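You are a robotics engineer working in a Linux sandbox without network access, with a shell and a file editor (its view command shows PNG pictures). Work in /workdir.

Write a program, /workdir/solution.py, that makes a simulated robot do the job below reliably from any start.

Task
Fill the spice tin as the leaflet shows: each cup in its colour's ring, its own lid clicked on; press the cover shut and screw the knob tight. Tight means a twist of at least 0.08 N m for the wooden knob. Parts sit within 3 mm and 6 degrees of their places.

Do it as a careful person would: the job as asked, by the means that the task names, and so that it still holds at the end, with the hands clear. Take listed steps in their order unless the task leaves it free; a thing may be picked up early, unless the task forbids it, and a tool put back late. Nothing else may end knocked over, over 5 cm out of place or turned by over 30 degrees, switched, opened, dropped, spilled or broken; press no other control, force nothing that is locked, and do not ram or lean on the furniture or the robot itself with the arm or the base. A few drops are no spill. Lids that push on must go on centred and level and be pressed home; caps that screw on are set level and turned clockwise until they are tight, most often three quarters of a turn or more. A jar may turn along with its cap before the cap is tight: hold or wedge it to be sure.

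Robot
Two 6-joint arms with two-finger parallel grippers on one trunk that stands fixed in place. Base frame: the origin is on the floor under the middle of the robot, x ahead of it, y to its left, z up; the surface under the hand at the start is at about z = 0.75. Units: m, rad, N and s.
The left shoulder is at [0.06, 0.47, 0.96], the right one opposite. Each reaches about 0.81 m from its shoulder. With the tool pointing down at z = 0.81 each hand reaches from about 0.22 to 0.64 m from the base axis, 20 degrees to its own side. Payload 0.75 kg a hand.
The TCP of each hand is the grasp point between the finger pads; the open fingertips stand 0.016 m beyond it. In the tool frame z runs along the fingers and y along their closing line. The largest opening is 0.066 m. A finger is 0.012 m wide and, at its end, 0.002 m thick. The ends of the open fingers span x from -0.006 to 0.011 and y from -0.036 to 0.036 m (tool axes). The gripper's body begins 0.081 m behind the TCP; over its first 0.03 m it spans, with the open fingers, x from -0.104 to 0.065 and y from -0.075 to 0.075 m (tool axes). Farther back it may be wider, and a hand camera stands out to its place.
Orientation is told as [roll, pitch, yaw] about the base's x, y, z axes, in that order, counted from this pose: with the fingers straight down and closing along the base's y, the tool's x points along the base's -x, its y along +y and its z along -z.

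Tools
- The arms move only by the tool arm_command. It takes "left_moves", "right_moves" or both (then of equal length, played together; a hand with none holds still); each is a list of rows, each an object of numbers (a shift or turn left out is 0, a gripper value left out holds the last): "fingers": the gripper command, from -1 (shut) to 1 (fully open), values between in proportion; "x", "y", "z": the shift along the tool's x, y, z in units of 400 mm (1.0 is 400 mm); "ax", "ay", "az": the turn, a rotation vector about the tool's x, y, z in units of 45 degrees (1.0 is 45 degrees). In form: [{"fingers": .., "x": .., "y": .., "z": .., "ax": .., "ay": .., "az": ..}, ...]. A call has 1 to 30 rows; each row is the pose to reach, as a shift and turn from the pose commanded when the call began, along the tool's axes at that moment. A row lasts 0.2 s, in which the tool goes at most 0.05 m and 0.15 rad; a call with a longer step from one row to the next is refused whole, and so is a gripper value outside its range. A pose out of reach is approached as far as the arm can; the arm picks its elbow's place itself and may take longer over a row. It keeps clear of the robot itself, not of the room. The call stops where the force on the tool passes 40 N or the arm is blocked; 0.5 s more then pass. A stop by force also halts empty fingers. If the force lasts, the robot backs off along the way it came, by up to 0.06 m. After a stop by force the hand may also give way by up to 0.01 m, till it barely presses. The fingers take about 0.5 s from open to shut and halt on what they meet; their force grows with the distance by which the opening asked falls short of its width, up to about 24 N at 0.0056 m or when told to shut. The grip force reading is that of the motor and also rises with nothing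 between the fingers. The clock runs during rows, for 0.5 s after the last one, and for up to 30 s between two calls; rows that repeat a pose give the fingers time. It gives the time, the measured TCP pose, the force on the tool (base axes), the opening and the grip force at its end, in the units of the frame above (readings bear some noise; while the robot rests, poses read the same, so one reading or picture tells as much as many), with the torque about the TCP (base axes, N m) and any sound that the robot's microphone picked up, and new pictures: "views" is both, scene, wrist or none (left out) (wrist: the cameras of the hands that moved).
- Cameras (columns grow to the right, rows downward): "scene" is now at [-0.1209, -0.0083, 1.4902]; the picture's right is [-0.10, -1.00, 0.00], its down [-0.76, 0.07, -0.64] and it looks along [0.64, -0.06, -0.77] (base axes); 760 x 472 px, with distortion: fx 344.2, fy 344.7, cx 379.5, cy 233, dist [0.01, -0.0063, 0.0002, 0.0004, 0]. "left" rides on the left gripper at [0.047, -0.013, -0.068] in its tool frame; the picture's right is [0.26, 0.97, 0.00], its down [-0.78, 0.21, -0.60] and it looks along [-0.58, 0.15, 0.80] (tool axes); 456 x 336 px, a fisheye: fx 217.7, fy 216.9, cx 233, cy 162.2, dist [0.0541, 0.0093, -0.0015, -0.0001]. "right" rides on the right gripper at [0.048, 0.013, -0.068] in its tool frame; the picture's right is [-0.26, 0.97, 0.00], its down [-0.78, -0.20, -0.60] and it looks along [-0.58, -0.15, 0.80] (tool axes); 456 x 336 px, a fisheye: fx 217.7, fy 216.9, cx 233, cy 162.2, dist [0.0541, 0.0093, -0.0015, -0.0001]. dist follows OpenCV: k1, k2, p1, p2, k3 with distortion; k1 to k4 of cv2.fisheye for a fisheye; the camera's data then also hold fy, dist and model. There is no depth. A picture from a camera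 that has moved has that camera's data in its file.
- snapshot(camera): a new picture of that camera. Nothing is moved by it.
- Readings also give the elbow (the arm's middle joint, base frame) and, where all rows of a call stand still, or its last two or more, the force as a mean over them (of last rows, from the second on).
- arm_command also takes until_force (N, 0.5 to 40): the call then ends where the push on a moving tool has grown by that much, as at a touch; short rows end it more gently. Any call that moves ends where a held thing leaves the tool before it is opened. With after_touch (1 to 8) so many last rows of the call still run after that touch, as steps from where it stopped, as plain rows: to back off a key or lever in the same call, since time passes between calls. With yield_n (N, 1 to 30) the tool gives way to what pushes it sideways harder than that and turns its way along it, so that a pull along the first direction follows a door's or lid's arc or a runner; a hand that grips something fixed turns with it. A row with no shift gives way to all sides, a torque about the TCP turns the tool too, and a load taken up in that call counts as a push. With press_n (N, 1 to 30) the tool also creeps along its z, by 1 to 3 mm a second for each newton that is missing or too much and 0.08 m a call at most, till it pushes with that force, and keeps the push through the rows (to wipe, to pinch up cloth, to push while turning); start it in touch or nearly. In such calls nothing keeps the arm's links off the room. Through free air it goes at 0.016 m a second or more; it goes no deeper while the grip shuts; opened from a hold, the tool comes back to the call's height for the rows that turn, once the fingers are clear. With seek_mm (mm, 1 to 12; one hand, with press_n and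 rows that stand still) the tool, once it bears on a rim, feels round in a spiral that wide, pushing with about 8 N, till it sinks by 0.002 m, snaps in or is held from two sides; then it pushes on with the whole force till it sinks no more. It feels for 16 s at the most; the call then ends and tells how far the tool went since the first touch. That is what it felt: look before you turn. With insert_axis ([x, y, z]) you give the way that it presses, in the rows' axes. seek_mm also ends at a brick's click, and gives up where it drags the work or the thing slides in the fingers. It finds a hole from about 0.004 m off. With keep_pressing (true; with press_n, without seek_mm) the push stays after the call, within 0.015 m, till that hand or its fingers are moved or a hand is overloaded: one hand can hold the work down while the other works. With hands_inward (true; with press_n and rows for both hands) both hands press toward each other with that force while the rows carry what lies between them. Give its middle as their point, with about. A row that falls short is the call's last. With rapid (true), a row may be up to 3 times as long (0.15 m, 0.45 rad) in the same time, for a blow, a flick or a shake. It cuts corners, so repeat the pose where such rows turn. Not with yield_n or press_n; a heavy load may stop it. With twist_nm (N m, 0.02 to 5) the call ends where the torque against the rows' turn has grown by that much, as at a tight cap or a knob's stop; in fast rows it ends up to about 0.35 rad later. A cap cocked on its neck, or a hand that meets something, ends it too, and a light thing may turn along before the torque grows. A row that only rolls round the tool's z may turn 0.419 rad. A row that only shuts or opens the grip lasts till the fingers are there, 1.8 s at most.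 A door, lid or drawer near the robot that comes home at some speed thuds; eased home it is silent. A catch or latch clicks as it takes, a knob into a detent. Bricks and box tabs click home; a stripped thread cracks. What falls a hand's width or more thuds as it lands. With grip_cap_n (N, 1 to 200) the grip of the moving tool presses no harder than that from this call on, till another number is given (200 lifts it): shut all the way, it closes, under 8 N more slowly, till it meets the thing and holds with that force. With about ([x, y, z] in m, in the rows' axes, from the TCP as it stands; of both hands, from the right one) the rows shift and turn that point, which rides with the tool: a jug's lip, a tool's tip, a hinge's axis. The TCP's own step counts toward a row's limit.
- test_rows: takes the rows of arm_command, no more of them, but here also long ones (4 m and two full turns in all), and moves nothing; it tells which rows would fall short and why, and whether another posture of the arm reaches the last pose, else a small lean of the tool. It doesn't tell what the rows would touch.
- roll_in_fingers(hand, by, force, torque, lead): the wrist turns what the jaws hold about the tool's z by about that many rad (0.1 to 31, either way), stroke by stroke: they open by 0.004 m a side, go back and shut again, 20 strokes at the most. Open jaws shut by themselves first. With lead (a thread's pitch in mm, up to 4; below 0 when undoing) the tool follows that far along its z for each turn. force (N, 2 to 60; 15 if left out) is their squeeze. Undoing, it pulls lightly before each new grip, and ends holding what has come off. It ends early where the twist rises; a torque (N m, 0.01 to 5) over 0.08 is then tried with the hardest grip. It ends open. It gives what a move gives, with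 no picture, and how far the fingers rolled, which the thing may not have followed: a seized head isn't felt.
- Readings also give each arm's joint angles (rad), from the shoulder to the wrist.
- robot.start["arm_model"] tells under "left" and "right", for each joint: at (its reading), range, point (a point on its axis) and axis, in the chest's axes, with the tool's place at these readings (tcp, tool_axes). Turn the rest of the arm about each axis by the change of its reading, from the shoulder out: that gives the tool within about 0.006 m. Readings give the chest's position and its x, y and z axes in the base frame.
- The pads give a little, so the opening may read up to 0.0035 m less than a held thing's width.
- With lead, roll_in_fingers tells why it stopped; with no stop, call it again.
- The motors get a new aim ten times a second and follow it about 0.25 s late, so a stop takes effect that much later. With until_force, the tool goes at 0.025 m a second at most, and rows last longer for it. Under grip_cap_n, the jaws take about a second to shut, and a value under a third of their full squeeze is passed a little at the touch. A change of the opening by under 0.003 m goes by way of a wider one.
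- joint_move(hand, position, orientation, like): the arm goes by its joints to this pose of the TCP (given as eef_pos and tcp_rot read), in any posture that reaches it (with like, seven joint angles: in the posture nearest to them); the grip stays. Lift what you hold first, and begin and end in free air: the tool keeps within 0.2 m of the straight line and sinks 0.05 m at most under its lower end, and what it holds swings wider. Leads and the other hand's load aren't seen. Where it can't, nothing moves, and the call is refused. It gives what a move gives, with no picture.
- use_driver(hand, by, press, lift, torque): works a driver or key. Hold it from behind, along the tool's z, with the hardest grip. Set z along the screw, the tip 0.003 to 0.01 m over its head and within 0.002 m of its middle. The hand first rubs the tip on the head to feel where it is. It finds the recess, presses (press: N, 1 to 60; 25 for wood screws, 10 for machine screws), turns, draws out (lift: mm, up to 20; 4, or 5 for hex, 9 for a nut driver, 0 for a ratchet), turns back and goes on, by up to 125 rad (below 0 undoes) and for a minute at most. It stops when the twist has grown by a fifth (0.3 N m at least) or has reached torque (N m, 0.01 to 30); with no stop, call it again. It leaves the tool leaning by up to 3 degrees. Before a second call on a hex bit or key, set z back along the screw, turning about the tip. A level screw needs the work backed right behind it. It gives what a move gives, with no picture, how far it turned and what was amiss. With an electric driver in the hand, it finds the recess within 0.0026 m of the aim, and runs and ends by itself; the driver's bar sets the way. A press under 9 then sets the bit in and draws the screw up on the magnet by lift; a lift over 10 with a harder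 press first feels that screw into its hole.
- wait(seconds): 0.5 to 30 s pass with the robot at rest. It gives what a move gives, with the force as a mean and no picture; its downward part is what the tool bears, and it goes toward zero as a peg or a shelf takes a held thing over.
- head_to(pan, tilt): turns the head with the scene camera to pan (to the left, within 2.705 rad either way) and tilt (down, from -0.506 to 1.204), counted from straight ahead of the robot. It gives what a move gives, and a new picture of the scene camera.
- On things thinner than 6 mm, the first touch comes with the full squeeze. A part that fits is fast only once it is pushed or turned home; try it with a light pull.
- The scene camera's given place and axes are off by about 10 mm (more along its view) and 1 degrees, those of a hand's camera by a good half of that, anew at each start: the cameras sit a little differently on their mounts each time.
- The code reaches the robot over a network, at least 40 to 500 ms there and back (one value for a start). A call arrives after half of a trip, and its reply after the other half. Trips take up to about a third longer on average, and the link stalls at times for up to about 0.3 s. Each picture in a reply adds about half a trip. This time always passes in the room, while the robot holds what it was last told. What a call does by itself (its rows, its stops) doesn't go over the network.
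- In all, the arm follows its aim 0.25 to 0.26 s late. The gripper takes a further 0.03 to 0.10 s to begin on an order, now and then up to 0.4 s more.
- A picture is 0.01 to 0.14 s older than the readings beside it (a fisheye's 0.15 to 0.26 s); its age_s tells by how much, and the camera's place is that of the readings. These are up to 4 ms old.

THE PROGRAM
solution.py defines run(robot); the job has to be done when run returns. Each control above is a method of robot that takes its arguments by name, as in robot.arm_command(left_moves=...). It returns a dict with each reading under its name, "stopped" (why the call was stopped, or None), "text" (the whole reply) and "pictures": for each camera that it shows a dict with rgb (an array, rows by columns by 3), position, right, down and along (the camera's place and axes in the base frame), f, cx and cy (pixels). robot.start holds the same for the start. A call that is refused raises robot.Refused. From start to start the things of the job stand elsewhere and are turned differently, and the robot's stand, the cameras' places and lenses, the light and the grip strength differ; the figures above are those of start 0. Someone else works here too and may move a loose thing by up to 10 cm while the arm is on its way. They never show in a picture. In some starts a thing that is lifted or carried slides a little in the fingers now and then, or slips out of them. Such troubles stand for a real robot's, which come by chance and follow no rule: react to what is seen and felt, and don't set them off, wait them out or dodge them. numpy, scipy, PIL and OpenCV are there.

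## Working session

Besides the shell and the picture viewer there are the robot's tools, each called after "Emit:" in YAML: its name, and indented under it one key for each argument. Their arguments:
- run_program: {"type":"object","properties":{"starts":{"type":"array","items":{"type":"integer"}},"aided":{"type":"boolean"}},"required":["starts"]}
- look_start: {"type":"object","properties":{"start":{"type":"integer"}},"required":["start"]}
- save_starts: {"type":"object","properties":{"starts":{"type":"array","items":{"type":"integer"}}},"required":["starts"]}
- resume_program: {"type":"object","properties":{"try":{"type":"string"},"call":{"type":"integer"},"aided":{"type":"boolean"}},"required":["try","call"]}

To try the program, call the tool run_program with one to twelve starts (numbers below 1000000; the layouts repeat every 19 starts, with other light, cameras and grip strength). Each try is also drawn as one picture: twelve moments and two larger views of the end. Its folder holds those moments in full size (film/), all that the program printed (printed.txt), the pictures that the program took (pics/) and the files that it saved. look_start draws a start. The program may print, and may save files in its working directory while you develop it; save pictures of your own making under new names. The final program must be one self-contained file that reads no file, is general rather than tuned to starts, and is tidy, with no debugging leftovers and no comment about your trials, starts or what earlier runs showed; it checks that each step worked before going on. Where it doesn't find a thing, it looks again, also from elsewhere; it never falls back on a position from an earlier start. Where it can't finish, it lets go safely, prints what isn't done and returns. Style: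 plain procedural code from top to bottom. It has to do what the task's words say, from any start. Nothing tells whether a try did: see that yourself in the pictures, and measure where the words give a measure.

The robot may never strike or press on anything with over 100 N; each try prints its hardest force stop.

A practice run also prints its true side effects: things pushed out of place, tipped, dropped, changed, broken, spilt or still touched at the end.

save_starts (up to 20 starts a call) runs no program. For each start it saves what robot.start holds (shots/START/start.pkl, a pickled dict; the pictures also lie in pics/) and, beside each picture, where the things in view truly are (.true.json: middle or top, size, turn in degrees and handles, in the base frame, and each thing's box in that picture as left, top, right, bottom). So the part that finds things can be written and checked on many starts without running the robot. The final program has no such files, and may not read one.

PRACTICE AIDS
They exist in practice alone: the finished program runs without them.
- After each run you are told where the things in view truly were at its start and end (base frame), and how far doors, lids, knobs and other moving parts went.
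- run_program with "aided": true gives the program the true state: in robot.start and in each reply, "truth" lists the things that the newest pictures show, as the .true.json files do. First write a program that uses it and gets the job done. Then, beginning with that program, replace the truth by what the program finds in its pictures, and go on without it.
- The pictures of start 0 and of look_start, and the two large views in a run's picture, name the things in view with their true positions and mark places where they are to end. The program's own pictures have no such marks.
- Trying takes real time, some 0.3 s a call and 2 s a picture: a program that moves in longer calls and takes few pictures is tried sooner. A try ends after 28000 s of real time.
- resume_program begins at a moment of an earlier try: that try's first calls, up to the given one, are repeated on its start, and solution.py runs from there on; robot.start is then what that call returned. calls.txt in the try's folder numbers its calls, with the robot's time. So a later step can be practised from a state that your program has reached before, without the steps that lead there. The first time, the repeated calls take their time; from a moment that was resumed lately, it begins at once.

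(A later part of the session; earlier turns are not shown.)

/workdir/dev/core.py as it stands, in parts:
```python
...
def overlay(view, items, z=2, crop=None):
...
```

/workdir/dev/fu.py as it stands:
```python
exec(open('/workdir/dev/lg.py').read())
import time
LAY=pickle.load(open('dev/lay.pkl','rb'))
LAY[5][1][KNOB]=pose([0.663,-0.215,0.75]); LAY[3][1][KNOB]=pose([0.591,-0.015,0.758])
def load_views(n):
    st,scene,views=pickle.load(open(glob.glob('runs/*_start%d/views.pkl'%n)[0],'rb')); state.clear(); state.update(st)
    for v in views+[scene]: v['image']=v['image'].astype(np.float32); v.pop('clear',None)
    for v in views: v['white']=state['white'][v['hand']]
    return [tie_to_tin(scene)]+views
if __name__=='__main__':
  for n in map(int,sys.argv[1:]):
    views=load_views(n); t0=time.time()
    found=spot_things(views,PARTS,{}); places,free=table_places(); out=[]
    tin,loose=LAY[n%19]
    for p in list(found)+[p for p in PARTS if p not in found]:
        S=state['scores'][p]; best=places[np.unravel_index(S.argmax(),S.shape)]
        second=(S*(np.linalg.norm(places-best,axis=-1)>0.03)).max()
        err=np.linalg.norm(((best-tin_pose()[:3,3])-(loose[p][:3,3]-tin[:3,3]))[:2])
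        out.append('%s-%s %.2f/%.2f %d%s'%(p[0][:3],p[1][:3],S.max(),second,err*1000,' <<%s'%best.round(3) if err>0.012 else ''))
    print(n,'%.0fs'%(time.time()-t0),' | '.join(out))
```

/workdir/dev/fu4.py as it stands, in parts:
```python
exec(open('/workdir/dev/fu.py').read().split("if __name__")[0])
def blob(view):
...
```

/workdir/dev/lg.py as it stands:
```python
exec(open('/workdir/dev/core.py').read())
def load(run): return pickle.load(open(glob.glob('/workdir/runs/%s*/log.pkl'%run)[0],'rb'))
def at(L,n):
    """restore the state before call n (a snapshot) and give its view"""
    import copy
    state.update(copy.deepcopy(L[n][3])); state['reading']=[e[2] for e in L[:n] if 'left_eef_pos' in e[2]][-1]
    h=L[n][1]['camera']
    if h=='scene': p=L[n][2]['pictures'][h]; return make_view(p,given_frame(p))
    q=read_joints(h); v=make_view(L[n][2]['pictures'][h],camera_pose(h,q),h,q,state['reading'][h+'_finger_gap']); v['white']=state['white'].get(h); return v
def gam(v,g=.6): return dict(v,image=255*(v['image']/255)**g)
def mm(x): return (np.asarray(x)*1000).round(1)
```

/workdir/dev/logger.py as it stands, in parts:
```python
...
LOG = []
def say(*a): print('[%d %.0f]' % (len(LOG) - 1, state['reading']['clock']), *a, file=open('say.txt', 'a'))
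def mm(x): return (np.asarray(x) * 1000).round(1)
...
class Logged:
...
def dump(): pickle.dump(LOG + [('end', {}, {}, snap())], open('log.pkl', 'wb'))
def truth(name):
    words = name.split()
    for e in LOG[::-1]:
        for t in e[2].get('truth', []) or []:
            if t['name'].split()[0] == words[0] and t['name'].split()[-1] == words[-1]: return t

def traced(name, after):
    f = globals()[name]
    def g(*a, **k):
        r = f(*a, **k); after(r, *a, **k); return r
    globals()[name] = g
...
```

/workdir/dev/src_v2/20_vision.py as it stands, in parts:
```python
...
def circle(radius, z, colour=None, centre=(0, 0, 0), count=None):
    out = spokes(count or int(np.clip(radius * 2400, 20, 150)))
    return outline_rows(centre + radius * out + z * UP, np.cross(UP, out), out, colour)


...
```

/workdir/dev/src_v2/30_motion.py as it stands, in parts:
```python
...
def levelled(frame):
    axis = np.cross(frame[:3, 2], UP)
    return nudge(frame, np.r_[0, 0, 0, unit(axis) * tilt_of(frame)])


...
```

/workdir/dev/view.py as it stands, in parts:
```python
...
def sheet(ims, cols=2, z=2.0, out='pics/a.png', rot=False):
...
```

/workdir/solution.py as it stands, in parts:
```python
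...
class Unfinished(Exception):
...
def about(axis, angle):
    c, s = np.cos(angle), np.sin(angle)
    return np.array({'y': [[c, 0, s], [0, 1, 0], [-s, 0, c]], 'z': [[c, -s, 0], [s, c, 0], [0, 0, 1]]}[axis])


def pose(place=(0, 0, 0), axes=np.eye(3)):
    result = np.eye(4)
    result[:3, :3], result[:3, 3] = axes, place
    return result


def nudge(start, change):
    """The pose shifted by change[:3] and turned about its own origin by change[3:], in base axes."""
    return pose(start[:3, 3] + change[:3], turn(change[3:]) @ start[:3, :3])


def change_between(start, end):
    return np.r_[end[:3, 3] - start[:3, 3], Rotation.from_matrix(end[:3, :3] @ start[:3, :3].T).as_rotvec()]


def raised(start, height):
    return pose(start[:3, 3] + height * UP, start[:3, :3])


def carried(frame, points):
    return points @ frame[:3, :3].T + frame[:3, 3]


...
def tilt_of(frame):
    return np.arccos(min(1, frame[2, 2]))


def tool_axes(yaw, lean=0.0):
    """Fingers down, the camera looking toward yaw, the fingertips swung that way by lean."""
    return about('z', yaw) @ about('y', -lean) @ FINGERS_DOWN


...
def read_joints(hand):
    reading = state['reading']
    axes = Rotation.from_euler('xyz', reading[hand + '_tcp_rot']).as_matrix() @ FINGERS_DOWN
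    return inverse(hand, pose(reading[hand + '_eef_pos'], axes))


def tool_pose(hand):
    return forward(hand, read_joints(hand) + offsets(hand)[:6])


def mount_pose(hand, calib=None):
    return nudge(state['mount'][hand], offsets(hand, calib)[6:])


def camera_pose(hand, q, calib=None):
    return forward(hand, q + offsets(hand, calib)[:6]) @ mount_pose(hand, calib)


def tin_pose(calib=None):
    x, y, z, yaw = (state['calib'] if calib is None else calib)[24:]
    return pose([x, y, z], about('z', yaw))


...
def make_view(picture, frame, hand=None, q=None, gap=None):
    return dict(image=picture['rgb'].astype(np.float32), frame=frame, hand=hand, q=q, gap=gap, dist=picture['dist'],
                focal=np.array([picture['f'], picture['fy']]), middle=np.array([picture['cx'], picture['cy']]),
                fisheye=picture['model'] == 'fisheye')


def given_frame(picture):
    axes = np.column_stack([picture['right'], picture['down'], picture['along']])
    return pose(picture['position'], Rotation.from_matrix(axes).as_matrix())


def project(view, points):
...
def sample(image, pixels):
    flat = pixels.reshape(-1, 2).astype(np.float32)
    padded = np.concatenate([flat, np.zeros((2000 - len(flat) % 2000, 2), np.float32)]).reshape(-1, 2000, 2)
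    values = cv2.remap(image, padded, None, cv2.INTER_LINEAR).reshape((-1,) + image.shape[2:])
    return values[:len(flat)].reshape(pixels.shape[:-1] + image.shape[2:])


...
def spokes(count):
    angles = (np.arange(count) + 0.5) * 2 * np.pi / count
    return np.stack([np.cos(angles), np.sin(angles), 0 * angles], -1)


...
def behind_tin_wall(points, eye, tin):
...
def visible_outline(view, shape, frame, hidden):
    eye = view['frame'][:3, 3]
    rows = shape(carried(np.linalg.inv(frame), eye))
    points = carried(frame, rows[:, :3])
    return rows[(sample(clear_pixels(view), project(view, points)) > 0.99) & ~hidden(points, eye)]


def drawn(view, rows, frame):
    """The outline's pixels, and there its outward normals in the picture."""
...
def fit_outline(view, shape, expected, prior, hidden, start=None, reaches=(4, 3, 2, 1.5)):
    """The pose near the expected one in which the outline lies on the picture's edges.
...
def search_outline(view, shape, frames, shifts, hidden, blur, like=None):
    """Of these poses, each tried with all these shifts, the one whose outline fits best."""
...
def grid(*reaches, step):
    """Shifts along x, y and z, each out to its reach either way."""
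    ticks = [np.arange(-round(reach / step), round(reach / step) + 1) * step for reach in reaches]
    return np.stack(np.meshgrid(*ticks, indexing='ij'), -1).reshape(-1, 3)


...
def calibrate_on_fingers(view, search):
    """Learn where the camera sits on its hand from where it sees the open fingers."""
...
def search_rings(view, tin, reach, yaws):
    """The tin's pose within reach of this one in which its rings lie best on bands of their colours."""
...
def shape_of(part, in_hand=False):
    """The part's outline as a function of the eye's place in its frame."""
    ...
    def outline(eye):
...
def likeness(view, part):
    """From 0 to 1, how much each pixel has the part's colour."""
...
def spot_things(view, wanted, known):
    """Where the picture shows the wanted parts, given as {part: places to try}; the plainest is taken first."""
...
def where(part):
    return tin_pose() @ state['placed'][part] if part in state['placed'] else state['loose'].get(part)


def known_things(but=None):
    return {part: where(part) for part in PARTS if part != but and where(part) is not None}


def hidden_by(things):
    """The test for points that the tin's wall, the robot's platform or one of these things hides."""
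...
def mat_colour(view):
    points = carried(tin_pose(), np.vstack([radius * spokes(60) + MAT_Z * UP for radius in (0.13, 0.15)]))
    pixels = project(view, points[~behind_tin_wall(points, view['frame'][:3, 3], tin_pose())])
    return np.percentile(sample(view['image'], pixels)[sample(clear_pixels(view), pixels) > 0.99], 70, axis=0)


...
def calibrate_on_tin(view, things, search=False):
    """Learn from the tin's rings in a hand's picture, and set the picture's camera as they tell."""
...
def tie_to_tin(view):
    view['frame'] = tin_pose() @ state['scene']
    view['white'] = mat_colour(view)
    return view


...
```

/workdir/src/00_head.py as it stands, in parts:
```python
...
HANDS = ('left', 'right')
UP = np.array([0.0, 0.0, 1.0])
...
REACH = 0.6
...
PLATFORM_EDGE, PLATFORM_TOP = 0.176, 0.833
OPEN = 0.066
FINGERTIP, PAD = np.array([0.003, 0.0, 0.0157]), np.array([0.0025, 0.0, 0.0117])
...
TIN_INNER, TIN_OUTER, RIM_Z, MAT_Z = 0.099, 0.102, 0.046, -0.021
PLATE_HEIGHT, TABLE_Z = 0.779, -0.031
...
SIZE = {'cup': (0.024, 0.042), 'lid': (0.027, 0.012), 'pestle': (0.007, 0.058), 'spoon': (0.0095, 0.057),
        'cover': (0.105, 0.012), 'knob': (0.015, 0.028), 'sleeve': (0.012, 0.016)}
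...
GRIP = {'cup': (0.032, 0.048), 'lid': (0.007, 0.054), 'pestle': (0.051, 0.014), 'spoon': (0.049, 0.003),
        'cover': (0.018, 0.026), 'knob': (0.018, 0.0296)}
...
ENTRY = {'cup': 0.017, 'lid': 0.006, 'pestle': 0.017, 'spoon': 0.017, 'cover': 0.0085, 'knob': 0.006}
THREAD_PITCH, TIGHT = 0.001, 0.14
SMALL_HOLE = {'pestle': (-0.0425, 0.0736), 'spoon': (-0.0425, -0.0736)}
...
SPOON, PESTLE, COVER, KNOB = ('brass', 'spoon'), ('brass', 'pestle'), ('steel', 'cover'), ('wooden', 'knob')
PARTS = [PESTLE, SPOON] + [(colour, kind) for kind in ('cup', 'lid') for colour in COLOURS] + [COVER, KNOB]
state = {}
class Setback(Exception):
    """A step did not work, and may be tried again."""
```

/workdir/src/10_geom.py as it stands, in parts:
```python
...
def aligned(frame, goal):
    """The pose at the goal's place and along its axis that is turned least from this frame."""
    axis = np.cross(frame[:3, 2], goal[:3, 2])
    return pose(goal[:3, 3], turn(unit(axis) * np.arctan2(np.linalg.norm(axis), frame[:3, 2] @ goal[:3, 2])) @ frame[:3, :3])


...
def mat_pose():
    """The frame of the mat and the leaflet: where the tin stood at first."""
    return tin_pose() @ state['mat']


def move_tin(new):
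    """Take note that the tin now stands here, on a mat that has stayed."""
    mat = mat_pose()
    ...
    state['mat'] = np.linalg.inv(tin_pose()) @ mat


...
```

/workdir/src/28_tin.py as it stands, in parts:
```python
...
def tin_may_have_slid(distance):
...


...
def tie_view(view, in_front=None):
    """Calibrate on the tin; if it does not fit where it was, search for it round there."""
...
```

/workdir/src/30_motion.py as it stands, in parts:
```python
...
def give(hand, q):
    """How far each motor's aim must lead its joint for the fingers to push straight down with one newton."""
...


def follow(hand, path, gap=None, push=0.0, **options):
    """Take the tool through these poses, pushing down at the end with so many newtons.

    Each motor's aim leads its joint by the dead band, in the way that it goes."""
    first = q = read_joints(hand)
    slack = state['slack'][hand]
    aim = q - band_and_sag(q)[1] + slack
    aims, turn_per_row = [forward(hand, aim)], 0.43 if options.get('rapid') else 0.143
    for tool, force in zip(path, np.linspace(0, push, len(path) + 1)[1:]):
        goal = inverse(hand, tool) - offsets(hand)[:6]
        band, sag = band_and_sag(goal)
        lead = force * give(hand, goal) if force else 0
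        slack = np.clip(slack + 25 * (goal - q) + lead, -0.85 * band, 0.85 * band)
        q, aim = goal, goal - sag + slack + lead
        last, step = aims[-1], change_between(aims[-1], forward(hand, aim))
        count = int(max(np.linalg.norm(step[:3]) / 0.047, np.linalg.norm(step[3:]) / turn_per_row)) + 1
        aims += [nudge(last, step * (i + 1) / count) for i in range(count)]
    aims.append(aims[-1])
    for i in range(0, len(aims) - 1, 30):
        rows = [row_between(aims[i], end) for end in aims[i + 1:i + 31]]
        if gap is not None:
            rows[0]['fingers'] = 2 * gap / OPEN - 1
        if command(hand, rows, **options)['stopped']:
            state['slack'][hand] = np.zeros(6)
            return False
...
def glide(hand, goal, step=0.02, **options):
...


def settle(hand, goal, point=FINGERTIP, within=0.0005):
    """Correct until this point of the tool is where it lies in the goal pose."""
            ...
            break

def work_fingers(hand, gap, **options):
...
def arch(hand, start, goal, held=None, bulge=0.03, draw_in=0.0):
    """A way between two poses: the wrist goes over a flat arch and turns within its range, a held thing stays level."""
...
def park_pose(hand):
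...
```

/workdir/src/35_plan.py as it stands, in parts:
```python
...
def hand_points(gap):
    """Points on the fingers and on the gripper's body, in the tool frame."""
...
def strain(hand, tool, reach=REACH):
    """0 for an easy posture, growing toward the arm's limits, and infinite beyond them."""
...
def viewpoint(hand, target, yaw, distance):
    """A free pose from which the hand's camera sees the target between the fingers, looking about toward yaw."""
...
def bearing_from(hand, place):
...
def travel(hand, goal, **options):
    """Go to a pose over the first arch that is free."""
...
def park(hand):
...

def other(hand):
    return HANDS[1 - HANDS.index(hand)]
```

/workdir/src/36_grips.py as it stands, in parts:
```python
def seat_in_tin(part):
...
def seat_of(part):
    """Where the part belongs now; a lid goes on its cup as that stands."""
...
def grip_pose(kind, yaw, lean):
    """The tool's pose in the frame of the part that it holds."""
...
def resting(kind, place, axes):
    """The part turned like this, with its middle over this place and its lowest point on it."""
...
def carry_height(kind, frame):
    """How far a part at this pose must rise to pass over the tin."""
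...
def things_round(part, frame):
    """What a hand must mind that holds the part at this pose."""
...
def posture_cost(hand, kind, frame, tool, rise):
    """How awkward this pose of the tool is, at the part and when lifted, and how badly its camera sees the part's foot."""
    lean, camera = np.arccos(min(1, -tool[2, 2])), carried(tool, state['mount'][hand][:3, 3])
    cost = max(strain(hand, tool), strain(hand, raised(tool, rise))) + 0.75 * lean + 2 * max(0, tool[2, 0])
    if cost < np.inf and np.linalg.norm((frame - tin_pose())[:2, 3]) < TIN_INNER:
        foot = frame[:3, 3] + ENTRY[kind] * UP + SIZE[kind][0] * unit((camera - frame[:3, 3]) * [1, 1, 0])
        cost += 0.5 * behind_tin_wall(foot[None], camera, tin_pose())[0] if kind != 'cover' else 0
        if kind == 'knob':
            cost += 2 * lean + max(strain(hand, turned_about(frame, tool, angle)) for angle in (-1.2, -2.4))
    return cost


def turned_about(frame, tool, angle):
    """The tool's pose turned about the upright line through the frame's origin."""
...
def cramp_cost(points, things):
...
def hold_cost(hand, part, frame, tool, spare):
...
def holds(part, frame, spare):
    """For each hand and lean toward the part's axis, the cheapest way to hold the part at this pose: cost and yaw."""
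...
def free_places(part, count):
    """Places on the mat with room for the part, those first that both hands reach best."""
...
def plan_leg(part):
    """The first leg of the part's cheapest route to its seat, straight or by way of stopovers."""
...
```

```bash
cd /workdir && python - <<'EOF'
p='src/35_plan.py'; s=open(p).read()
s=s.replace("def other(hand)","def other_hand(hand)"); open(p,'w').write(s)
p='src/30_motion.py'; s=open(p).read()
s=s.replace("for tool, force in zip(path, np.linspace(0, push, len(path) + 1)[1:]):","for i, tool in enumerate(path):")
s=s.replace("lead = force * give(hand, goal) if force else 0","lead = push * min(1, (i + 1) / min(len(path), 5)) * give(hand, goal) if push else 0")
s=s.replace("aims += [nudge(last, step * (i + 1) / count) for i in range(count)]","aims += [nudge(last, step * (k + 1) / count) for k in range(count)]")
open(p,'w').write(s)
p='src/00_head.py'; s=open(p).read()
s=s.replace("THREAD_PITCH, TIGHT = 0.001, 0.14","# The knob's pitch, and the twist read when it is tight: the wrist's own friction and well over 0.08 N m.\nTHREAD_PITCH, TIGHT = 0.001, 0.27")
open(p,'w').write(s)
p='src/36_grips.py'; s=open(p).read()
s=s.replace("""            cost += 2 * lean + max(strain(hand, turned_about(frame, tool, angle)) for angle in (-1.2, -2.4))""",
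"""            turning = [strain(hand, turned_about(frame, tool, -angle)) for angle in (1.2, 2.4, 3.6)]
            cost += 2 * lean + max(turning[:2]) + min(turning[2], 1)""")
open(p,'w').write(s)
EOF
cat > src/40_survey.py <<'EOF'


# ---------------------------------------------------------------- looking round

def picture_from(camera):
    reply = state['robot'].snapshot(camera=camera)
    state['snapped'] |= 'snap' in str(reply.get('heard'))
    return reply['pictures'][camera]


def look(hand):
    q = read_joints(hand)
    view = make_view(picture_from(hand), camera_pose(hand, q), hand, q, state['reading'][hand + '_finger_gap'])
    return dict(view, white=state['white'].get(hand))


def look_at(hand, target, yaw, distance):
    tool = viewpoint(hand, target, yaw, distance)
    if tool is None:
        return None
    park(other_hand(hand))
    travel(hand, tool, gap=OPEN)
    return look(hand)


def scene_view():
    view = make_view(picture_from('scene'), mat_pose() @ state['scene'])
    return dict(view, white=mat_colour(view))


def find_tin():
    """Find the tin in the scene camera's picture, turning the head if need be, and tie that camera to it."""
    for turn_head in (None, (0.0, 0.9), (0.3, 0.8), (-0.3, 0.8)):
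        if turn_head:
            state['reading'] = state['robot'].head_to(pan=turn_head[0], tilt=turn_head[1])
        picture = picture_from('scene')
        view = make_view(picture, given_frame(picture))
        tin = search_rings(view, pose([0.45, 0, PLATE_HEIGHT]), 0.35, np.radians(np.arange(-12, 13, 4)))
        seen, _, share, _ = fit_outline(view, rings_outline, tin, np.diag([0.01, 0.01, 0.012, 0.018, 0.018, 0.04]) ** 2,
                                        lambda points, eye: behind_tin_wall(points, eye, tin), reaches=(2, 1.5, 1.5, 1))
        if share > 0.6:
            state['calib'][24:] = *tin[:3, 3], np.arctan2(seen[1, 0], seen[0, 0])
            state['scene'] = np.linalg.inv(seen) @ view['frame']
            return view
    raise Setback('the tin is not to be seen')


def calibrate(hand):
    """Look at the tin from three sides, and at the fingers; gives the pictures."""
    views = []
    for turned, distance in ((0, 0.26), (0.9, 0.24), (-0.9, 0.24), (0.4, 0.3), (-0.4, 0.3)):
        middle = tin_pose()[:3, 3]
        view = look_at(hand, middle, bearing_from(hand, middle) + turned, distance) if len(views) < 3 else None
        if view and (calibrate_on_fingers(view, not views) or views):
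            reach = 0.05 if len(views) < 2 else 0.02
            if calibrate_on_tin(view, start=search_rings(view, tin_pose(), reach, state['calib'][27] + np.arange(-3, 4) * 0.04)):
                views.append(view)
    if len(views) < 2:
        raise Setback(f'the {hand} camera does not make out the tin and its own fingers')
    state['white'][hand] = np.median([mat_colour(view) for view in views], axis=0)
    return views


def look_over_table(hand):
    """Pictures of this hand's side of the table, and of the places that the tin and the platform hide."""
    side, views = 1 if hand == 'left' else -1, []
    for x, y, yaw in ((0.14, 0.03, -1.2), (0.1, 0.33, 0), (-0.1, 0.36, 0.3), (-0.1, 0.15, -0.6)):
        view = look_at(hand, carried(mat_pose(), np.array([x, side * y, MAT_Z])), side * yaw, 0.28)
        if view:
            calibrate_on_tin(view)
            views.append(view)
    return views


def begin(robot):
    joint_and_mount = [0.01, 0.01, 0.01, 0.035, 0.035, 0.04, 0.004, 0.004, 0.006, 0.01, 0.01, 0.01]
    state.update(robot=robot, reading=robot.start, calib=np.r_[np.zeros(24), 0.45, 0, PLATE_HEIGHT, 0],
                 spread=np.diag(2 * joint_and_mount + [0.012, 0.012, 0.0015, 0.02]) ** 2, mat=np.eye(4),
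                 slack={hand: np.zeros(6) for hand in HANDS}, loose={}, placed={}, holding={}, white={}, snapped=False)
    state['mount'] = {hand: np.linalg.inv(tool_pose(hand)) @ given_frame(robot.start['pictures'][hand]) for hand in HANDS}


def survey():
    """Calibrate both arms on the tin, and map the parts on the table."""
    for hand in HANDS:
        follow(hand, arch(hand, tool_pose(hand), park_pose(hand)), gap=OPEN)
    scene, views = find_tin(), []
    for hand in HANDS[::-1]:
        views += calibrate(hand) + look_over_table(hand)
    for view in views:
        view.update(frame=camera_pose(view['hand'], view['q']), white=state['white'][view['hand']])
    scene['frame'] = mat_pose() @ state['scene']
    scene['white'] = mat_colour(scene)
    state['loose'] = spot_things([scene] + views, PARTS, {})
    for part in {PESTLE, SPOON} & set(state['loose']):
        state['loose'][part[1], 'sleeve'] = state['loose'][part]
EOF
cat > src/50_handle.py <<'EOF'


# ---------------------------------------------------------------- taking and leaving things

def spread_in(axes, place, angles):
    """A covariance of poses, given by its standard deviations along and about these axes."""
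    both = np.kron(np.eye(2), axes)
    return both @ np.diag(np.r_[place, angles] ** 2) @ both.T


def colour_share(view, part, frame, hidden):
    """How much of the part's colour the picture has just inside its outline."""
    rows = visible_outline(view, shape_of(part), frame, hidden)
    if len(rows) < 6:
        return 0.0
    pixels, normals = drawn(view, rows, frame)
    return sample(likeness(view, part), pixels - 2.5 * normals).mean()


def hiding(part):
    return hidden_by({other: at for other, at in known_things(part).items() if other != (part[0], 'cup')})


def locate(view, part, expected, reach):
    """The part's pose as the picture shows it within reach of the expected one, or None."""
    shape, hidden, like = shape_of(part), hiding(part), likeness(view, part)
    tilts = [np.zeros(3)] + list(0.2 * spokes(6)) * (part[1] in ('cup', 'lid'))
    prior = spread_in(np.eye(3), [0.01, 0.01, 0.003], [0.1, 0.1, 0.1] if len(tilts) > 1 else [0.03, 0.03, 0.1])
    centre = search_outline(view, shape, [expected], grid(reach, reach, 0, step=0.002), hidden, 1.5, like)
    fits = []
    for tilt in tilts:
        start = search_outline(view, shape, [nudge(centre, np.r_[0, 0, 0, tilt])], grid(0.009, 0.009, 0, step=0.0015),
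                               hidden, 1.2, like)
        fits.append(fit_outline(view, shape, centre, prior, hidden, start))
    seen, _, share, count = max(fits, key=lambda fit: fit[2])
    state['fit'] = (share, count, seen, colour_share(view, part, seen, hidden))
    return seen if share > 0.5 and count > 12 and colour_share(view, part, seen, hidden) > 0.08 else None


def see_in_hand(view, part, held, settled):
    """The held part's pose as the picture shows it, or None. Once settled it counts as slid only if that fits far better."""
    tool = view['frame'] @ np.linalg.inv(mount_pose(view['hand']))
    shape, expected, hidden = shape_of(part, in_hand=True), tool @ held, hiding(part)
    prior = spread_in(tool[:3, :3], [0.004, 0.002, 0.004], [0.03, 0.1, 0.05])
    stayed = fit_outline(view, shape, expected, np.diag([0.0001] * 3 + [0.002] * 3) ** 2, hidden, reaches=(1.5,))[2]
    for reach, pivots in ((0.006, [0]), (0.014, np.linspace(-0.45, 0.45, 7))):
        frames = [tool @ pose(PAD, about('y', pivot)) @ pose(-PAD) @ held for pivot in pivots]
        start = search_outline(view, shape, frames, grid(reach, 0.002, reach, step=0.001) @ tool[:3, :3].T, hidden, 1.0)
        seen, _, share, count = fit_outline(view, shape, start if len(frames) > 1 else expected, prior, hidden, start)
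        state['fit'] = (share, count, seen, stayed)
        if settled and stayed > max(0.35, share - 0.25):
            return expected
        if share > 0.5 and count > 12:
            return seen
    return None


def see_held(hand, settled=True):
    """Update how the part lies in the hand; gives its pose, tied to the tin where that is in view."""
    part, view = state['holding'][hand], look(hand)
    seen = see_in_hand(view, part, state['held'], settled)
    if seen is None:
        raise Setback('it is not to be made out in the fingers')
    in_camera = np.linalg.inv(view['frame']) @ seen
    if part != COVER:
        tie_view(view, {part: seen})
    state['held'] = mount_pose(hand) @ in_camera
    return view['frame'] @ in_camera


def approach(part, plan):
    """Bring a hand over the part and see exactly where that is, planning anew till the grip suits. Gives the plan."""
    for _ in range(4):
        leg = plan(part)
        if leg is None:
            raise Setback('no hand can reach it')
        hand, grip, expected = leg['hand'], grip_pose(part[1], leg['take_yaw'], leg['lean']), where(part)
        park(other_hand(hand))
        travel(hand, raised(expected @ grip, 0.05), gap=OPEN)
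        view = look(hand)
        seen = locate(view, part, expected, 0.02)
        del state['loose'][part]
        if seen is None:
            state['loose'].update(spot_things([view], [part], known_things(), expected[:3, 3]))
            if part not in state['loose']:
                break
        else:
            state['loose'][part] = seen
            if np.linalg.norm((seen - expected)[:3, 3]) < 0.018 and \
                    hold_cost(hand, part, seen, seen @ grip, 0.014) < leg['take_cost'] + 0.8:
                return leg
    state['loose'].pop(part, None)
    raise Setback('it is not where it was')


def grasp(hand, part, grip):
    """Go down from over the part, shut the fingers on it and check that they hold it."""
    frame, width = where(part), GRIP[part[1]][1]
    glide(hand, raised(frame @ grip, 0.025), gap=min(OPEN, width + 0.014))
    glide(hand, frame @ grip, 0.01)
    settle(hand, frame @ grip, within=0.001)
    state['held'] = np.linalg.inv(tool_pose(hand)) @ frame
    arrived = np.linalg.norm(carried(state['held'], GRIP[part[1]][0] * UP) - PAD) < 0.004
    if not arrived or not -0.005 < work_fingers(hand, 0) - width < 0.0025 or state['reading'][hand + '_finger_gap'] < 0.001:
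        state['loose'].pop(part, None)
        work_fingers(hand, min(OPEN, width + 0.014))
        glide(hand, raised(tool_pose(hand), 0.06))
        raise Setback('the fingers did not get hold of it')
    state['holding'][hand] = part


def take(part, leg):
    hand, frame = leg['hand'], where(part)
    grasp(hand, part, grip_pose(part[1], leg['take_yaw'], leg['lean']))
    del state['loose'][part]
    glide(hand, raised(tool_pose(hand), carry_height(part[1], frame)))
    see_held(hand, settled=False)


def let_go(hand, spare):
    """Ease off, open the fingers by so much and lift the hand clear. Gives the pose at which the part was left."""
    glide(hand, tool_pose(hand))
    part, frame = state['holding'].pop(hand), tool_pose(hand) @ state['held']
    work_fingers(hand, min(OPEN, GRIP[part[1]][1] + spare))
    glide(hand, raised(tool_pose(hand), 0.05))
    return frame


def bring(hand, goal, yaw, lean):
    """Carry the held part over the goal, with about this grip."""
    kind = state['holding'][hand][1]
    frame = aligned(goal @ grip_pose(kind, yaw, lean) @ state['held'], goal)
    travel(hand, raised(frame, carry_height(kind, goal)) @ np.linalg.inv(state['held']))


def sight(hand, goal_of):
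    """Look at the held part; gives the tool's pose that puts it at its goal."""
    seen = see_held(hand)
    return aligned(seen, goal_of(state['holding'][hand])) @ np.linalg.inv(seen) @ tool_pose(hand)


def miss_of(hand, target):
    """How far the held part's foot is from where it would be with the tool at the target."""
    return carried(tool_pose(hand) - target, state['held'][:3, 3])


def set_down(hand, goal):
    """Lower the held part from over the goal till it stands there, and leave it."""
    part, target = state['holding'][hand], sight(hand, lambda part: goal)
    glide(hand, raised(target, 0.008))
    glide(hand, raised(target, -0.001), 0.003, push=1.5)
    for _ in range(3):
        height = tool_pose(hand)[2, 3]
        glide(hand, raised(tool_pose(hand), -0.002), push=1.5)
        if tool_pose(hand)[2, 3] > height - 0.001:
            break
    state['loose'][part] = aligned(let_go(hand, 0.014), pose([*(tool_pose(hand) @ state['held'])[:2, 3], goal[2, 3]], goal[:3, :3]))
EOF
cat > src/60_job.py <<'EOF'


# ---------------------------------------------------------------- the steps of the job

def feel_round(hand, target, radius):
    """Spiral in on the target with a light push, so that a part that bears on an edge can drop past it."""
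    angles = np.arange(1, 17) * np.pi / 4
    radii = radius * np.minimum(1, 2 - 2 * angles / angles[-1])
    follow(hand, [nudge(target, [r * np.cos(a), r * np.sin(a), 0, 0, 0, 0]) for a, r in zip(angles, radii)], push=1.5)


def hover(hand):
    """Centre the held part just over its seat; gives the tool's pose with the part seated."""
    part = state['holding'][hand]
    height, target = ENTRY[part[1]] + 0.004, sight(hand, seat_of)
    if cramp_cost(carried(target, hand_points(min(OPEN, GRIP[part[1]][1] + 0.006))), things_round(part, seat_of(part))) > 6 \
            or strain(hand, target, REACH + 0.005) == np.inf:
        raise Setback('it lies badly in the fingers')
    for _ in range(3):
        glide(hand, raised(target, height + 0.002), 0.015)
        target = sight(hand, seat_of)
        if np.linalg.norm(change_between(raised(target, height), tool_pose(hand)) * [1, 1, 0.4, 0.1, 0.1, 0]) < 0.003:
            break
    settle(hand, raised(target, height), state['held'][:3, 3], 0.0007)
    return target


def height_over_seat(hand, target):
    """How high the held part is over its seat: by sight, unless its hole hides it."""
    part = state['holding'][hand]
    return miss_of(hand, target if part in (PESTLE, SPOON) else sight(hand, seat_of))[2]


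def lower_into_seat(hand):
    """Lower the held part past the edge that it goes in or over, and on to its seat."""
    kind = state['holding'][hand][1]
    for attempt in range(5):
        target = hover(hand)
        past_edge = raised(target, ENTRY[kind] - 0.0045)
        glide(hand, past_edge, 0.003, push=1)
        state['entry'] = miss_of(hand, target)
        if miss_of(hand, target)[2] > ENTRY[kind] - 0.003 and not state['snapped']:
            feel_round(hand, past_edge, 0.0015 + 0.0004 * attempt)
        if miss_of(hand, target)[2] < ENTRY[kind] - 0.003 and not state['snapped']:
            glide(hand, raised(target, -0.001), 0.004, push=5 if kind in ('lid', 'cover') else 2)
        if state['snapped'] or miss_of(hand, target)[2] < 0.003 and height_over_seat(hand, target) < 0.003:
            return
        glide(hand, raised(target, ENTRY[kind] + 0.014), 0.01)
    raise Setback('it does not go into its place')


def see_seated(hand, part):
    """Check that the part sits in its place, and note exactly where."""
    view = look(hand)
    tie_view(view, {part: seat_of(part)})
    seat, shape, hidden = seat_of(part), shape_of(part), hiding(part)
    start = search_outline(view, shape, [seat], grid(0.003, 0.003, 0, step=0.001), hidden, 1.0, likeness(view, part))
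    seen, _, share, count = fit_outline(view, shape, seat, spread_in(np.eye(3), [0.002, 0.002, 0.0004], [0.01, 0.01, 0.05]), hidden, start)
    state['fit'] = (share, count, seen, 0)
    if share > 0.5:
        state['placed'][part] = np.linalg.inv(tin_pose()) @ pose([*seen[:2, 3], seat[2, 3]], seat[:3, :3])
    return share > 0.5


def press_home(hand, part):
    """Press on the lid or cover with the fingertips."""
    axes, top = tool_pose(hand)[:3, :3], carried(seat_of(part), SIZE[part[1]][1] * UP)
    touch = pose(top - axes @ FINGERTIP, axes)
    glide(hand, raised(touch, 0.015), gap=0.044 if part == COVER else 0.024)
    glide(hand, touch, 0.004)
    for push in (8, 14, 22):
        if not state['snapped']:
            glide(hand, touch, push=push)
    glide(hand, raised(touch, 0.05), 0.015)
    work_fingers(hand, OPEN)


def seat_part(hand, part):
    state['snapped'] = False
    lower_into_seat(hand)
    left_at = let_go(hand, 0.006)
    if part[1] in ('lid', 'cover') and not state['snapped']:
        press_home(hand, part)
    for turned in (None, 0.7, -0.7):
        if turned:
            look_at(hand, left_at[:3, 3], bearing_from(hand, left_at[:3, 3]) + turned, 0.17)
        if see_seated(hand, part):
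            return
    raise Setback('it does not sit in its place')


def screwing_pose(hand, roll, height):
    """The tool upright on the stud's axis, rolled from straight ahead, the fingers well down the knob at this height."""
    seat = seat_of(KNOB)[:3, 3]
    return pose(seat + (height + 0.01 + PAD[2]) * UP, tool_axes(bearing_from(hand, seat) + roll))


def screwing_cost(hand):
    return max(strain(hand, screwing_pose(hand, 0, height)) for height in (0, 0.025))


def start_thread(hand):
    """Set the held knob on the stud and turn it clockwise, till a light pull tells that the thread has taken."""
    first = tool_pose(hand)
    for _ in range(4):
        target = hover(hand)
        on_stud, path = raised(target, ENTRY['knob']), []
        glide(hand, raised(on_stud, -0.001), 0.003, push=1)
        for angle in np.arange(0.12, 4.6, 0.12):
            path.append(turned_about(on_stud @ state['held'], on_stud, -angle))
            if strain(hand, path[-1]) == np.inf:
                break
        follow(hand, path[:-1], push=3)
        tin_may_have_slid(0.001)
        turned = tool_pose(hand)
        glide(hand, raised(turned, 0.006), 0.003)
        state['pull'] = (tool_pose(hand) - turned)[2, 3]
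        if (seat_of(KNOB) - see_held(hand))[2, 3] > -ENTRY['knob'] - 0.0018:
            return let_go(hand, 0.012)
        glide(hand, raised(turned, 0.02))
        travel(hand, first)
    raise Setback('its thread does not take')


def knob_height(hand, about_height):
    """Look at the knob on its stud: how far it has still to go down."""
    view, expected = look(hand), raised(seat_of(KNOB), about_height)
    tin_may_have_slid(0.0015)
    tie_view(view, {KNOB: expected})
    seen = locate(view, KNOB, raised(seat_of(KNOB), about_height), 0.002)
    if seen is None or np.linalg.norm((seen - seat_of(KNOB))[:2, 3]) > 0.005:
        raise Setback('it is not on its stud')
    return np.clip((seen - seat_of(KNOB))[2, 3], 0, ENTRY['knob'])


def is_tight(hand):
    """Roll on in small steps; does the twist rise to that of a tight knob?"""
    start = tool_pose(hand)
    for angle in np.arange(0.06, 0.5, 0.06):
        if read_joints(hand)[5] > 2.95:
            break
        follow(hand, [start @ pose(axes=about('z', angle))], push=4)
        if state['reading'][hand + '_wrist_torque'][2] > TIGHT:
            return True
    return False


def tighten():
    """Turn the knob down its stud stroke by stroke, till it is tight."""
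    hand, height = min(HANDS, key=screwing_cost), ENTRY['knob'] - 0.0005
    park(other_hand(hand))
    travel(hand, screwing_pose(hand, 2.7, 0.03), gap=0.044)
    for _ in range(12):
        seen_height = knob_height(hand, height)
        glide(hand, screwing_pose(hand, 2.62, height), 0.01)
        glide(hand, screwing_pose(hand, 2.55, height))
        if abs(work_fingers(hand, 0) - GRIP['knob'][1]) > 0.005:
            raise Setback('the fingers did not get hold of it')
        stopped = not follow(hand, [screwing_pose(hand, roll, height) for roll in np.arange(2.45, -2.4, -0.13)], push=3, twist_nm=0.13)
        height = max(0, height - (read_joints(hand)[5] + 2.55) * THREAD_PITCH / (2 * np.pi))
        tight = (stopped or state['reading'][hand + '_wrist_torque'][2] > 0.17) and seen_height < 0.003 and is_tight(hand)
        glide(hand, tool_pose(hand))
        work_fingers(hand, 0.044)
        if tight:
            glide(hand, raised(tool_pose(hand), 0.03))
            knob_height(hand, 0)
            state['placed'][KNOB] = seat_in_tin(KNOB)
            return
        back = read_joints(hand)[5]
        follow(hand, [screwing_pose(hand, roll, height) for roll in np.linspace(-back, 2.7, 15)[1:]], rapid=True)
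    raise Setback('it does not get tight')


def grip_on_top(part):
    cost, (hand, lean), yaw = min((cost, key, yaw) for key, (cost, yaw) in holds(part, where(part), 0.014).items())
    return hand, grip_pose(part[1], yaw, lean)


def slide_tin(shift):
    """Slide the shut tin along the mat by the cover's boss or by the knob."""
    part = KNOB if KNOB in state['placed'] else COVER
    hand, grip = grip_on_top(part)
    park(other_hand(hand))
    travel(hand, raised(where(part) @ grip, 0.05), gap=OPEN)
    tie_view(look(hand))
    grasp(hand, part, grip)
    start = tool_pose(hand)
    glide(hand, nudge(start, np.r_[shift, 0, 0, 0]), 0.005)
    move_tin(nudge(tin_pose(), np.r_[(tool_pose(hand) - start)[:2, 3], 0, 0, 0, 0]))
    let_go(hand, 0.014)
    tin_may_have_slid(0.003)
    tie_view(look(hand))


def shift_for_knob():
    """The least shift of the tin with which one hand can take the knob and one can turn it on the stud."""
    home, best = tin_pose(), (np.inf, np.zeros(3))
    for shift in [np.zeros(3)] + [reach * way for reach in (0.02, 0.04, 0.06) for way in spokes(12) if way[0] < 0]:
        cost = 1.5 * shift.any() + 25 * np.linalg.norm(shift)
        if cost < best[0] and home[0, 3] + shift[0] > PLATFORM_EDGE + TIN_OUTER + 0.02:
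            move_tin(nudge(home, np.r_[shift, 0, 0, 0]))
            cost += min(map(screwing_cost, HANDS)) + min(holds(KNOB, where(KNOB), 0.014).values(), default=[np.inf])[0]
            best = min(best, (cost, shift), key=lambda option: option[0])
    move_tin(home)
    return best[1]


def put_aside(hand):
    """Stand what the hand still holds on the mat."""
    part = state['holding'][hand]
    glide(hand, raised(tool_pose(hand), carry_height(part[1], tool_pose(hand) @ state['held'])))
    frame, options = tool_pose(hand) @ state['held'], []
    for place in free_places(part, 40):
        for yaw in np.radians(np.arange(0, 360, 20)):
            goal = resting(part[1], place, about('z', yaw) @ (levelled(frame) if tilt_of(frame) < 0.8 else frame)[:3, :3])
            options.append((hold_cost(hand, part, goal, goal @ np.linalg.inv(state['held']), 0.014)
                            + np.linalg.norm(place - frame[:3, 3]), goal))
    goal = min(options, key=lambda option: option[0])[1]
    travel(hand, raised(goal, carry_height(part[1], goal)) @ np.linalg.inv(state['held']))
    set_down(hand, goal, goal @ np.linalg.inv(state['held']))


def advance(part):
    """Take the part one leg on its way."""
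    if part not in state['loose']:
        find(part)
    if part == KNOB and (shift := shift_for_knob()).any():
        slide_tin(shift)
    leg = approach(part)
    hand, goal = leg['hand'], seat_of(part) if leg['stopover'] is None else leg['stopover']
    take(part, leg)
    bring(hand, goal, leg['leave_yaw'], leg['lean'])
    if leg['stopover'] is not None:
        set_down(hand, goal, sight(hand, lambda part: goal))
    elif part == KNOB:
        start_thread(hand)
        tighten()
    else:
        seat_part(hand, part)


def put_in_place(part):
    for _ in range(10):
        try:
            for hand in list(state['holding']):
                put_aside(hand)
            advance(part)
        except Setback as setback:
            print(f"{' '.join(part)}: {setback}")
        if part in state['placed']:
            return
    raise Setback(f"the {' '.join(part)} could not be put in its place")


def run(robot):
    begin(robot)
    try:
        survey()
        for part in PARTS:
            put_in_place(part)
        if np.linalg.norm(state['mat'][:2, 3]) > 0.012:
            slide_tin((mat_pose() - tin_pose())[:3, 3])
        print('The tin is filled, shut and screwed tight.')
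    except Setback as setback:
        print(f"Not finished: {setback}. Still to do: {', '.join(' '.join(part) for part in PARTS if part not in state['placed'])}.")
    for hand in HANDS:
        park(hand)
EOF
cat > src/55_search.py <<'EOF'


# ---------------------------------------------------------------- searching for a part

def find(part):
    raise Setback('it is not to be found')
EOF
python - <<'EOF'
p='/workdir/src/50_handle.py'; s=open(p).read()
s=s.replace("def approach(part, plan):","def approach(part):").replace("leg = plan(part)","leg = plan_leg(part)")
old=s[s.index("def set_down("):]
new='''def set_down(hand, goal, target):
    """Lower the held part from over the goal till it stands there, which it does with the tool at the target, and leave it."""
    part = state['holding'][hand]
    glide(hand, raised(target, 0.008))
    glide(hand, raised(target, -0.001), 0.003, push=1.5)
    for _ in range(3):
        height = tool_pose(hand)[2, 3]
        glide(hand, raised(tool_pose(hand), -0.002), push=1.5)
        if tool_pose(hand)[2, 3] > height - 0.001:
            break
    left_at = let_go(hand, 0.014)
    state['loose'][part] = aligned(left_at, pose([*left_at[:2, 3], goal[2, 3]], goal[:3, :3]))
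'''
s=s.replace(old,new)
s=s.replace("return carried(tool_pose(hand) - target, state['held'][:3, 3])","return ((tool_pose(hand) - target) @ state['held'])[:3, 3]")
open(p,'w').write(s)
p='/workdir/dev/logger.py'; s=open(p).read()
s=s[:s.index("def traced(")]+'''def traced(name, after=None, before=None):
    f = globals()[name]
    def g(*a, **k):
        if before: before(*a, **k)
        r = f(*a, **k)
        if after: after(r, *a, **k)
        return r
    globals()[name] = g
def nm(part): return '-'.join(part)
traced('calibrate_on_tin', lambda r, v, *a, **k: say('    tin', v['hand'], r, '%.2f' % state['fit'][0], state['fit'][1], mm(state['fit'][2]), 'at', mm(tin_pose()[:3, 3])))
traced('travel', lambda r, h, goal, *a, **k: say('   travel', h, goal[:3, 3].round(3), 'room', mm(state['room']), 'err', mm(change_between(goal, tool_pose(h)))))
def shot(view, part, frame, in_hand=False):
    rows = shape_of(part, in_hand)(carried(np.linalg.inv(frame), view['frame'][:3, 3]))
    im = cv2.resize((255 * (view['image'] / 255) ** 0.8).astype(np.uint8), None, fx=2, fy=2, interpolation=cv2.INTER_CUBIC)
    for u in project(view, carried(frame, rows[:, :3])):
        x, y = ((u + .5) * 2 - .5).round().astype(int)
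        if 0 <= x < im.shape[1] - 1 and 0 <= y < im.shape[0] - 1: im[y:y + 2, x:x + 2] = (255, 0, 255)
    im = im[::-1, ::-1].copy(); cv2.putText(im, '%d %s' % (len(LOG) - 1, ' '.join(part)), (10, 30), 0, 1, (255, 255, 0), 2)
    cv2.imwrite('o%04d.jpg' % (len(LOG) - 1), im[:, :, ::-1])
def rel(part, seen):
    if seen is None: return ('unseen',)
    r = np.linalg.inv(seat_of(part) if part[1] != 'lid' or (part[0], 'cup') in state['placed'] else tin_pose()) @ seen
    return 'seat', mm(r[:3, 3]), 'tilt', mm(r[:2, 2])
def _loc(r, view, part, expected, *a, **k):
    share, count, seen, col = state['fit']; shot(view, part, seen); t = truth(' '.join(part))
    say('  locate', nm(part), r is not None, '%.2f' % share, count, 'col %.2f' % col, 'moved', mm(seen[:3, 3] - expected[:3, 3]), 'tilt', mm(seen[:2, 2]),
        *(('vs truth', mm(carried(seen, SIZE[part[1]][1] / 2 * UP) - t['centre']), t.get('tilt')) if t else ()))
traced('locate', _loc)
def _inh(r, view, part, held, settled):
    share, count, seen, stayed = state['fit']; shot(view, part, seen, True)
    tool = view['frame'] @ np.linalg.inv(mount_pose(view['hand']))
    say('   in hand', nm(part), 'NONE' if r is None else 'KEPT' if r is not seen else 'NEW', '%.2f/%.2f' % (share, stayed), count, 'slid', mm(change_between(held, np.linalg.inv(tool) @ seen)), 'gap', mm(view['gap']))
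traced('see_in_hand', _inh)
traced('see_held', lambda r, hand, **k: say('   held', *rel(state['holding'][hand], r)))
def rd(hand):
    r = state['reading']; return 'tool', mm(tool_pose(hand)[:3, 3]), 'F', r.get(hand + '_mean force', r[hand + '_contact_force']), 'T', r[hand + '_wrist_torque'], 'gap', mm(r[hand + '_finger_gap'])
traced('plan_leg', lambda r, part: say(' PLAN', nm(part), r and {k: (round(float(v), 2) if isinstance(v, float) else v[:3, 3].round(3) if k == 'stopover' and v is not None else v) for k, v in r.items()}))
traced('advance', before=lambda part: say('ADVANCE', nm(part)))
traced('grasp', lambda r, hand, part, grip: say('  grasped', nm(part), *rd(hand)))
traced('hover', lambda r, hand: say('  hover', nm(state['holding'][hand]), mm(miss_of(hand, r))))
traced('feel_round', lambda r, hand, target, radius: say('  FEEL', nm(state['holding'][hand]), 'entry', mm(state['entry']), 'then', mm(miss_of(hand, target) + (ENTRY[state['holding'][hand][1]] - 0.0045) * UP), state['snapped'], *rd(hand)))
traced('lower_into_seat', lambda r, hand: say('  lowered', nm(state['holding'][hand]), 'entry', mm(state['entry']), 'snapped', state['snapped'], *rd(hand)))
traced('press_home', lambda r, hand, part: say('  PRESSED', nm(part), state['snapped']))
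traced('set_down', lambda r, hand, *a: say('  set down', *rd(hand)))
def _seated(r, hand, part):
    share, count, seen, _ = state['fit']; shot(LASTVIEW[0], part, seen); say(' SEATED' if r else ' NOT SEATED', nm(part), '%.2f' % share, count, *rel(part, seen), 'snapped', state['snapped'])
traced('see_seated', _seated)
LASTVIEW = [None]
traced('look', lambda r, hand: LASTVIEW.__setitem__(0, r))
traced('start_thread', lambda r, hand: say('  thread taken, pull', mm(state['pull'])))
traced('knob_height', lambda r, hand, h: say('  knob height', mm(r), 'counted', mm(h), *rd(hand)))
traced('is_tight', lambda r, hand: say('  TIGHT?', r, *rd(hand)))
traced('slide_tin', lambda r, shift: say(' SLID TIN', mm(shift), mm(state['mat'][:3, 3])))
def _spot(r, views, parts, *a, **k):
    say(' MAP', ' | '.join('%s %.2f %s' % (nm(p), state['scores'][p].max(), mm(r[p][:2, 3] - tin_pose()[:2, 3]).round() if p in r else None) for p in parts)); state.pop('scores', None)
traced('spot_things', _spot)
_print = print
def print(*a, **k):
    _print(*a, **k)
    if 'file' not in k: say('PRINT', *a)
def resume(robot, run, call):
    L = pickle.load(open('/workdir/runs/%s/log.pkl' % run, 'rb'))
    state.update(L[call + 1][3]); state['reading'] = [e[2] for e in L[:call + 1] if 'left_eef_pos' in e[2]][-1]
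    state['robot'] = Logged(robot); LOG[:] = L[:call + 1]
'''
open(p,'w').write(s)
EOF
cat > dev/full.py <<'EOF'
job = run
def run(robot):
    try:
        job(Logged(robot))
    except Exception:
        import traceback; say('CRASH', traceback.format_exc()); raise
    finally:
        dump()
EOF
dev/build.sh full; python -m pyflakes solution.py 2>/dev/null | head; grep -n "def calibrate_on_tin" -A14 dev/src_v1/2*.py | head -30
```

```text
1691 solution.py
dev/src_v1/28_tin.py:33:def calibrate_on_tin(view, things, search=False):
dev/src_v1/28_tin.py-34-    """Learn from the tin's rings in a hand's picture, and set the picture's camera as they tell."""
dev/src_v1/28_tin.py-35-    hand, tin = view['hand'], tin_pose()
dev/src_v1/28_tin.py-36-    slope = slopes(lambda calib: view['frame'] @ np.linalg.inv(camera_pose(hand, view['q'], calib)) @ tin_pose(calib),
dev/src_v1/28_tin.py-37-                   state['calib'])
dev/src_v1/28_tin.py-38-    prior = slope @ state['spread'] @ slope.T + np.diag([0.0006] * 3 + [0.002] * 3) ** 2
dev/src_v1/28_tin.py-39-    start = search_rings(view, tin, 0.05, np.radians([-6, -3, 0, 3, 6])) if search else None
dev/src_v1/28_tin.py-40-    shape = cover_outline if COVER in state['placed'] else rings_outline
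dev/src_v1/28_tin.py-41-    hidden = hidden_by({part: at for part, at in things.items() if part != COVER or shape is rings_outline})
dev/src_v1/28_tin.py-42-    seen, posterior, share, count = fit_outline(view, shape, tin, prior, hidden, start)
dev/src_v1/28_tin.py-43-    state['fit'] = (share, count, change_between(tin, seen))
dev/src_v1/28_tin.py-44-    if share < 0.6 or count < 25:
dev/src_v1/28_tin.py-45-        return False
dev/src_v1/28_tin.py-46-    learn(slope, prior, change_between(tin, seen), posterior)
dev/src_v1/28_tin.py-47-    view['frame'] = tin_pose() @ np.linalg.inv(seen) @ view['frame']
```

```bash
cd /workdir && cat > dev/rim.py <<'EOF'
exec(open('/workdir/dev/fu.py').read().split("if __name__")[0].replace("return [tie_to_tin(scene)]+views","state['mat']=np.eye(4); return views"))
ims=[]
for n in (22,24,31):
    views=load_views(n)
    for v in views[:3]+views[7:9]:
        hid=hidden_by({})
        seen,_,share,count=fit_outline(v,rings_outline,tin_pose(),np.diag([.003]*3+[.01]*3)**2,hid)
        out=[]
        for r in (TIN_INNER,TIN_OUTER):
            s2,_,sh,c=fit_outline(v,lambda eye:circle(r,RIM_Z,count=150),seen,np.diag([.002]*3+[.001]*3)**2,hid,reaches=(1.5,1,1))
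            out+=[mm(change_between(seen,s2))[:3],'%.2f'%sh]
        s3,_,sh,c=fit_outline(v,tin_outline,tin_pose(),np.diag([.003]*3+[.01]*3)**2,hid)
        print(n,'%.2f'%share,*out,'all',mm(change_between(seen,s3)),'%.2f'%sh)
        if n==22 and len(ims)<2: ims.append(overlay(gam(v,.8),[(carried(seen,visible_outline(v,tin_outline,seen,hid)[:,:3]),(255,0,255))],z=3,crop=(seen[:3,3],330)))
sheet(ims,2,1.0)
EOF
python dev/rim.py
```

```text
22 0.25 [ 0.6 -0.1  0.1] 0.28 [-0.2 -1.2 -0.1] 0.31 all [ 2.  -2.   0.5 -1.  -2.2  3.6] 0.27
22 0.00 [-0.8 -0.4 -1. ] 0.23 [-0.4  0.3  0.2] 0.17 all [ 2.7 -2.  -3.1  1.   0.6  0. ] 0.44
22 0.00 [ 0.  -0.2  0.3] 0.21 [0.7 0.2 1. ] 0.33 all [ 0.6 -2.   2.7 -4.6 -3.8  5.2] 0.24
22 0.97 [ 0.5 -0.6  0.8] 0.88 [ 0.6 -0.3 -1.5] 0.93 all [ 0.1 -0.1 -0.3  2.9  1.3  0.6] 0.90
22 0.97 [ 0.5 -0.2 -0. ] 0.81 [ 0.9  0.6 -1.8] 0.84 all [ 0.2  0.  -0.2  0.5  1.8  0.4] 0.92
24 0.97 [ 0.7  0.3 -1.6] 0.80 [ 0.3  0.5 -1. ] 0.80 all [ 0.1  0.1 -0.2 -3.8  3.2 -1.3] 0.92
24 0.96 [ 0.2  0.6 -1.9] 0.96 [-0.2  0.6 -0.9] 0.91 all [ 0.   0.2 -0.2 -4.8  2.  -0.7] 0.91
24 0.97 [ 1.  -0.2  0.8] 0.84 [ 0.6  0.1 -1.3] 0.95 all [ 0.2 -0.1 -0.3  2.6  3.2  0.3] 0.91
24 0.96 [ 0.4 -0.5  0.7] 0.85 [ 0.7 -0.3 -1.5] 0.93 all [ 0.2 -0.2 -0.3  1.1  3.1 -0.2] 0.91
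24 0.93 [ 0.5 -0.1 -0. ] 0.87 [ 0.4  0.6 -0.9] 0.70 all [ 0.1 -0.  -0.1 -0.6  3.2  0.1] 0.90
31 0.28 [ 0.4 -0.5  0.2] 0.32 [ 0.3 -0.1  0.3] 0.34 all [ 0.7  0.3  0.2 -2.6  1.1  2.2] 0.27
31 0.00 [ 0.5 -0.8  0.1] 0.27 [ 0.2 -0.3  0.1] 0.29 all [ 4.1 -3.  -1.8 -3.8  3.1 -3.1] 0.42
31 0.28 [0.2 0.3 0.6] 0.25 [0.2 0.1 0.9] 0.43 all [  1.2  -3.6   2.4  -4.4  -4.5 -10.7] 0.34
31 0.95 [ 0.8 -0.1  0.7] 0.84 [0. 0. 0.] 0.00 all [ 0.2 -0.2 -0.3  2.1  1.8  0. ] 0.89
31 0.94 [ 0.4  0.  -0.1] 0.93 [ 1.1  0.2 -1. ] 0.80 all [ 0.2 -0.  -0.1 -0.8  1.7 -1.1] 0.91
```

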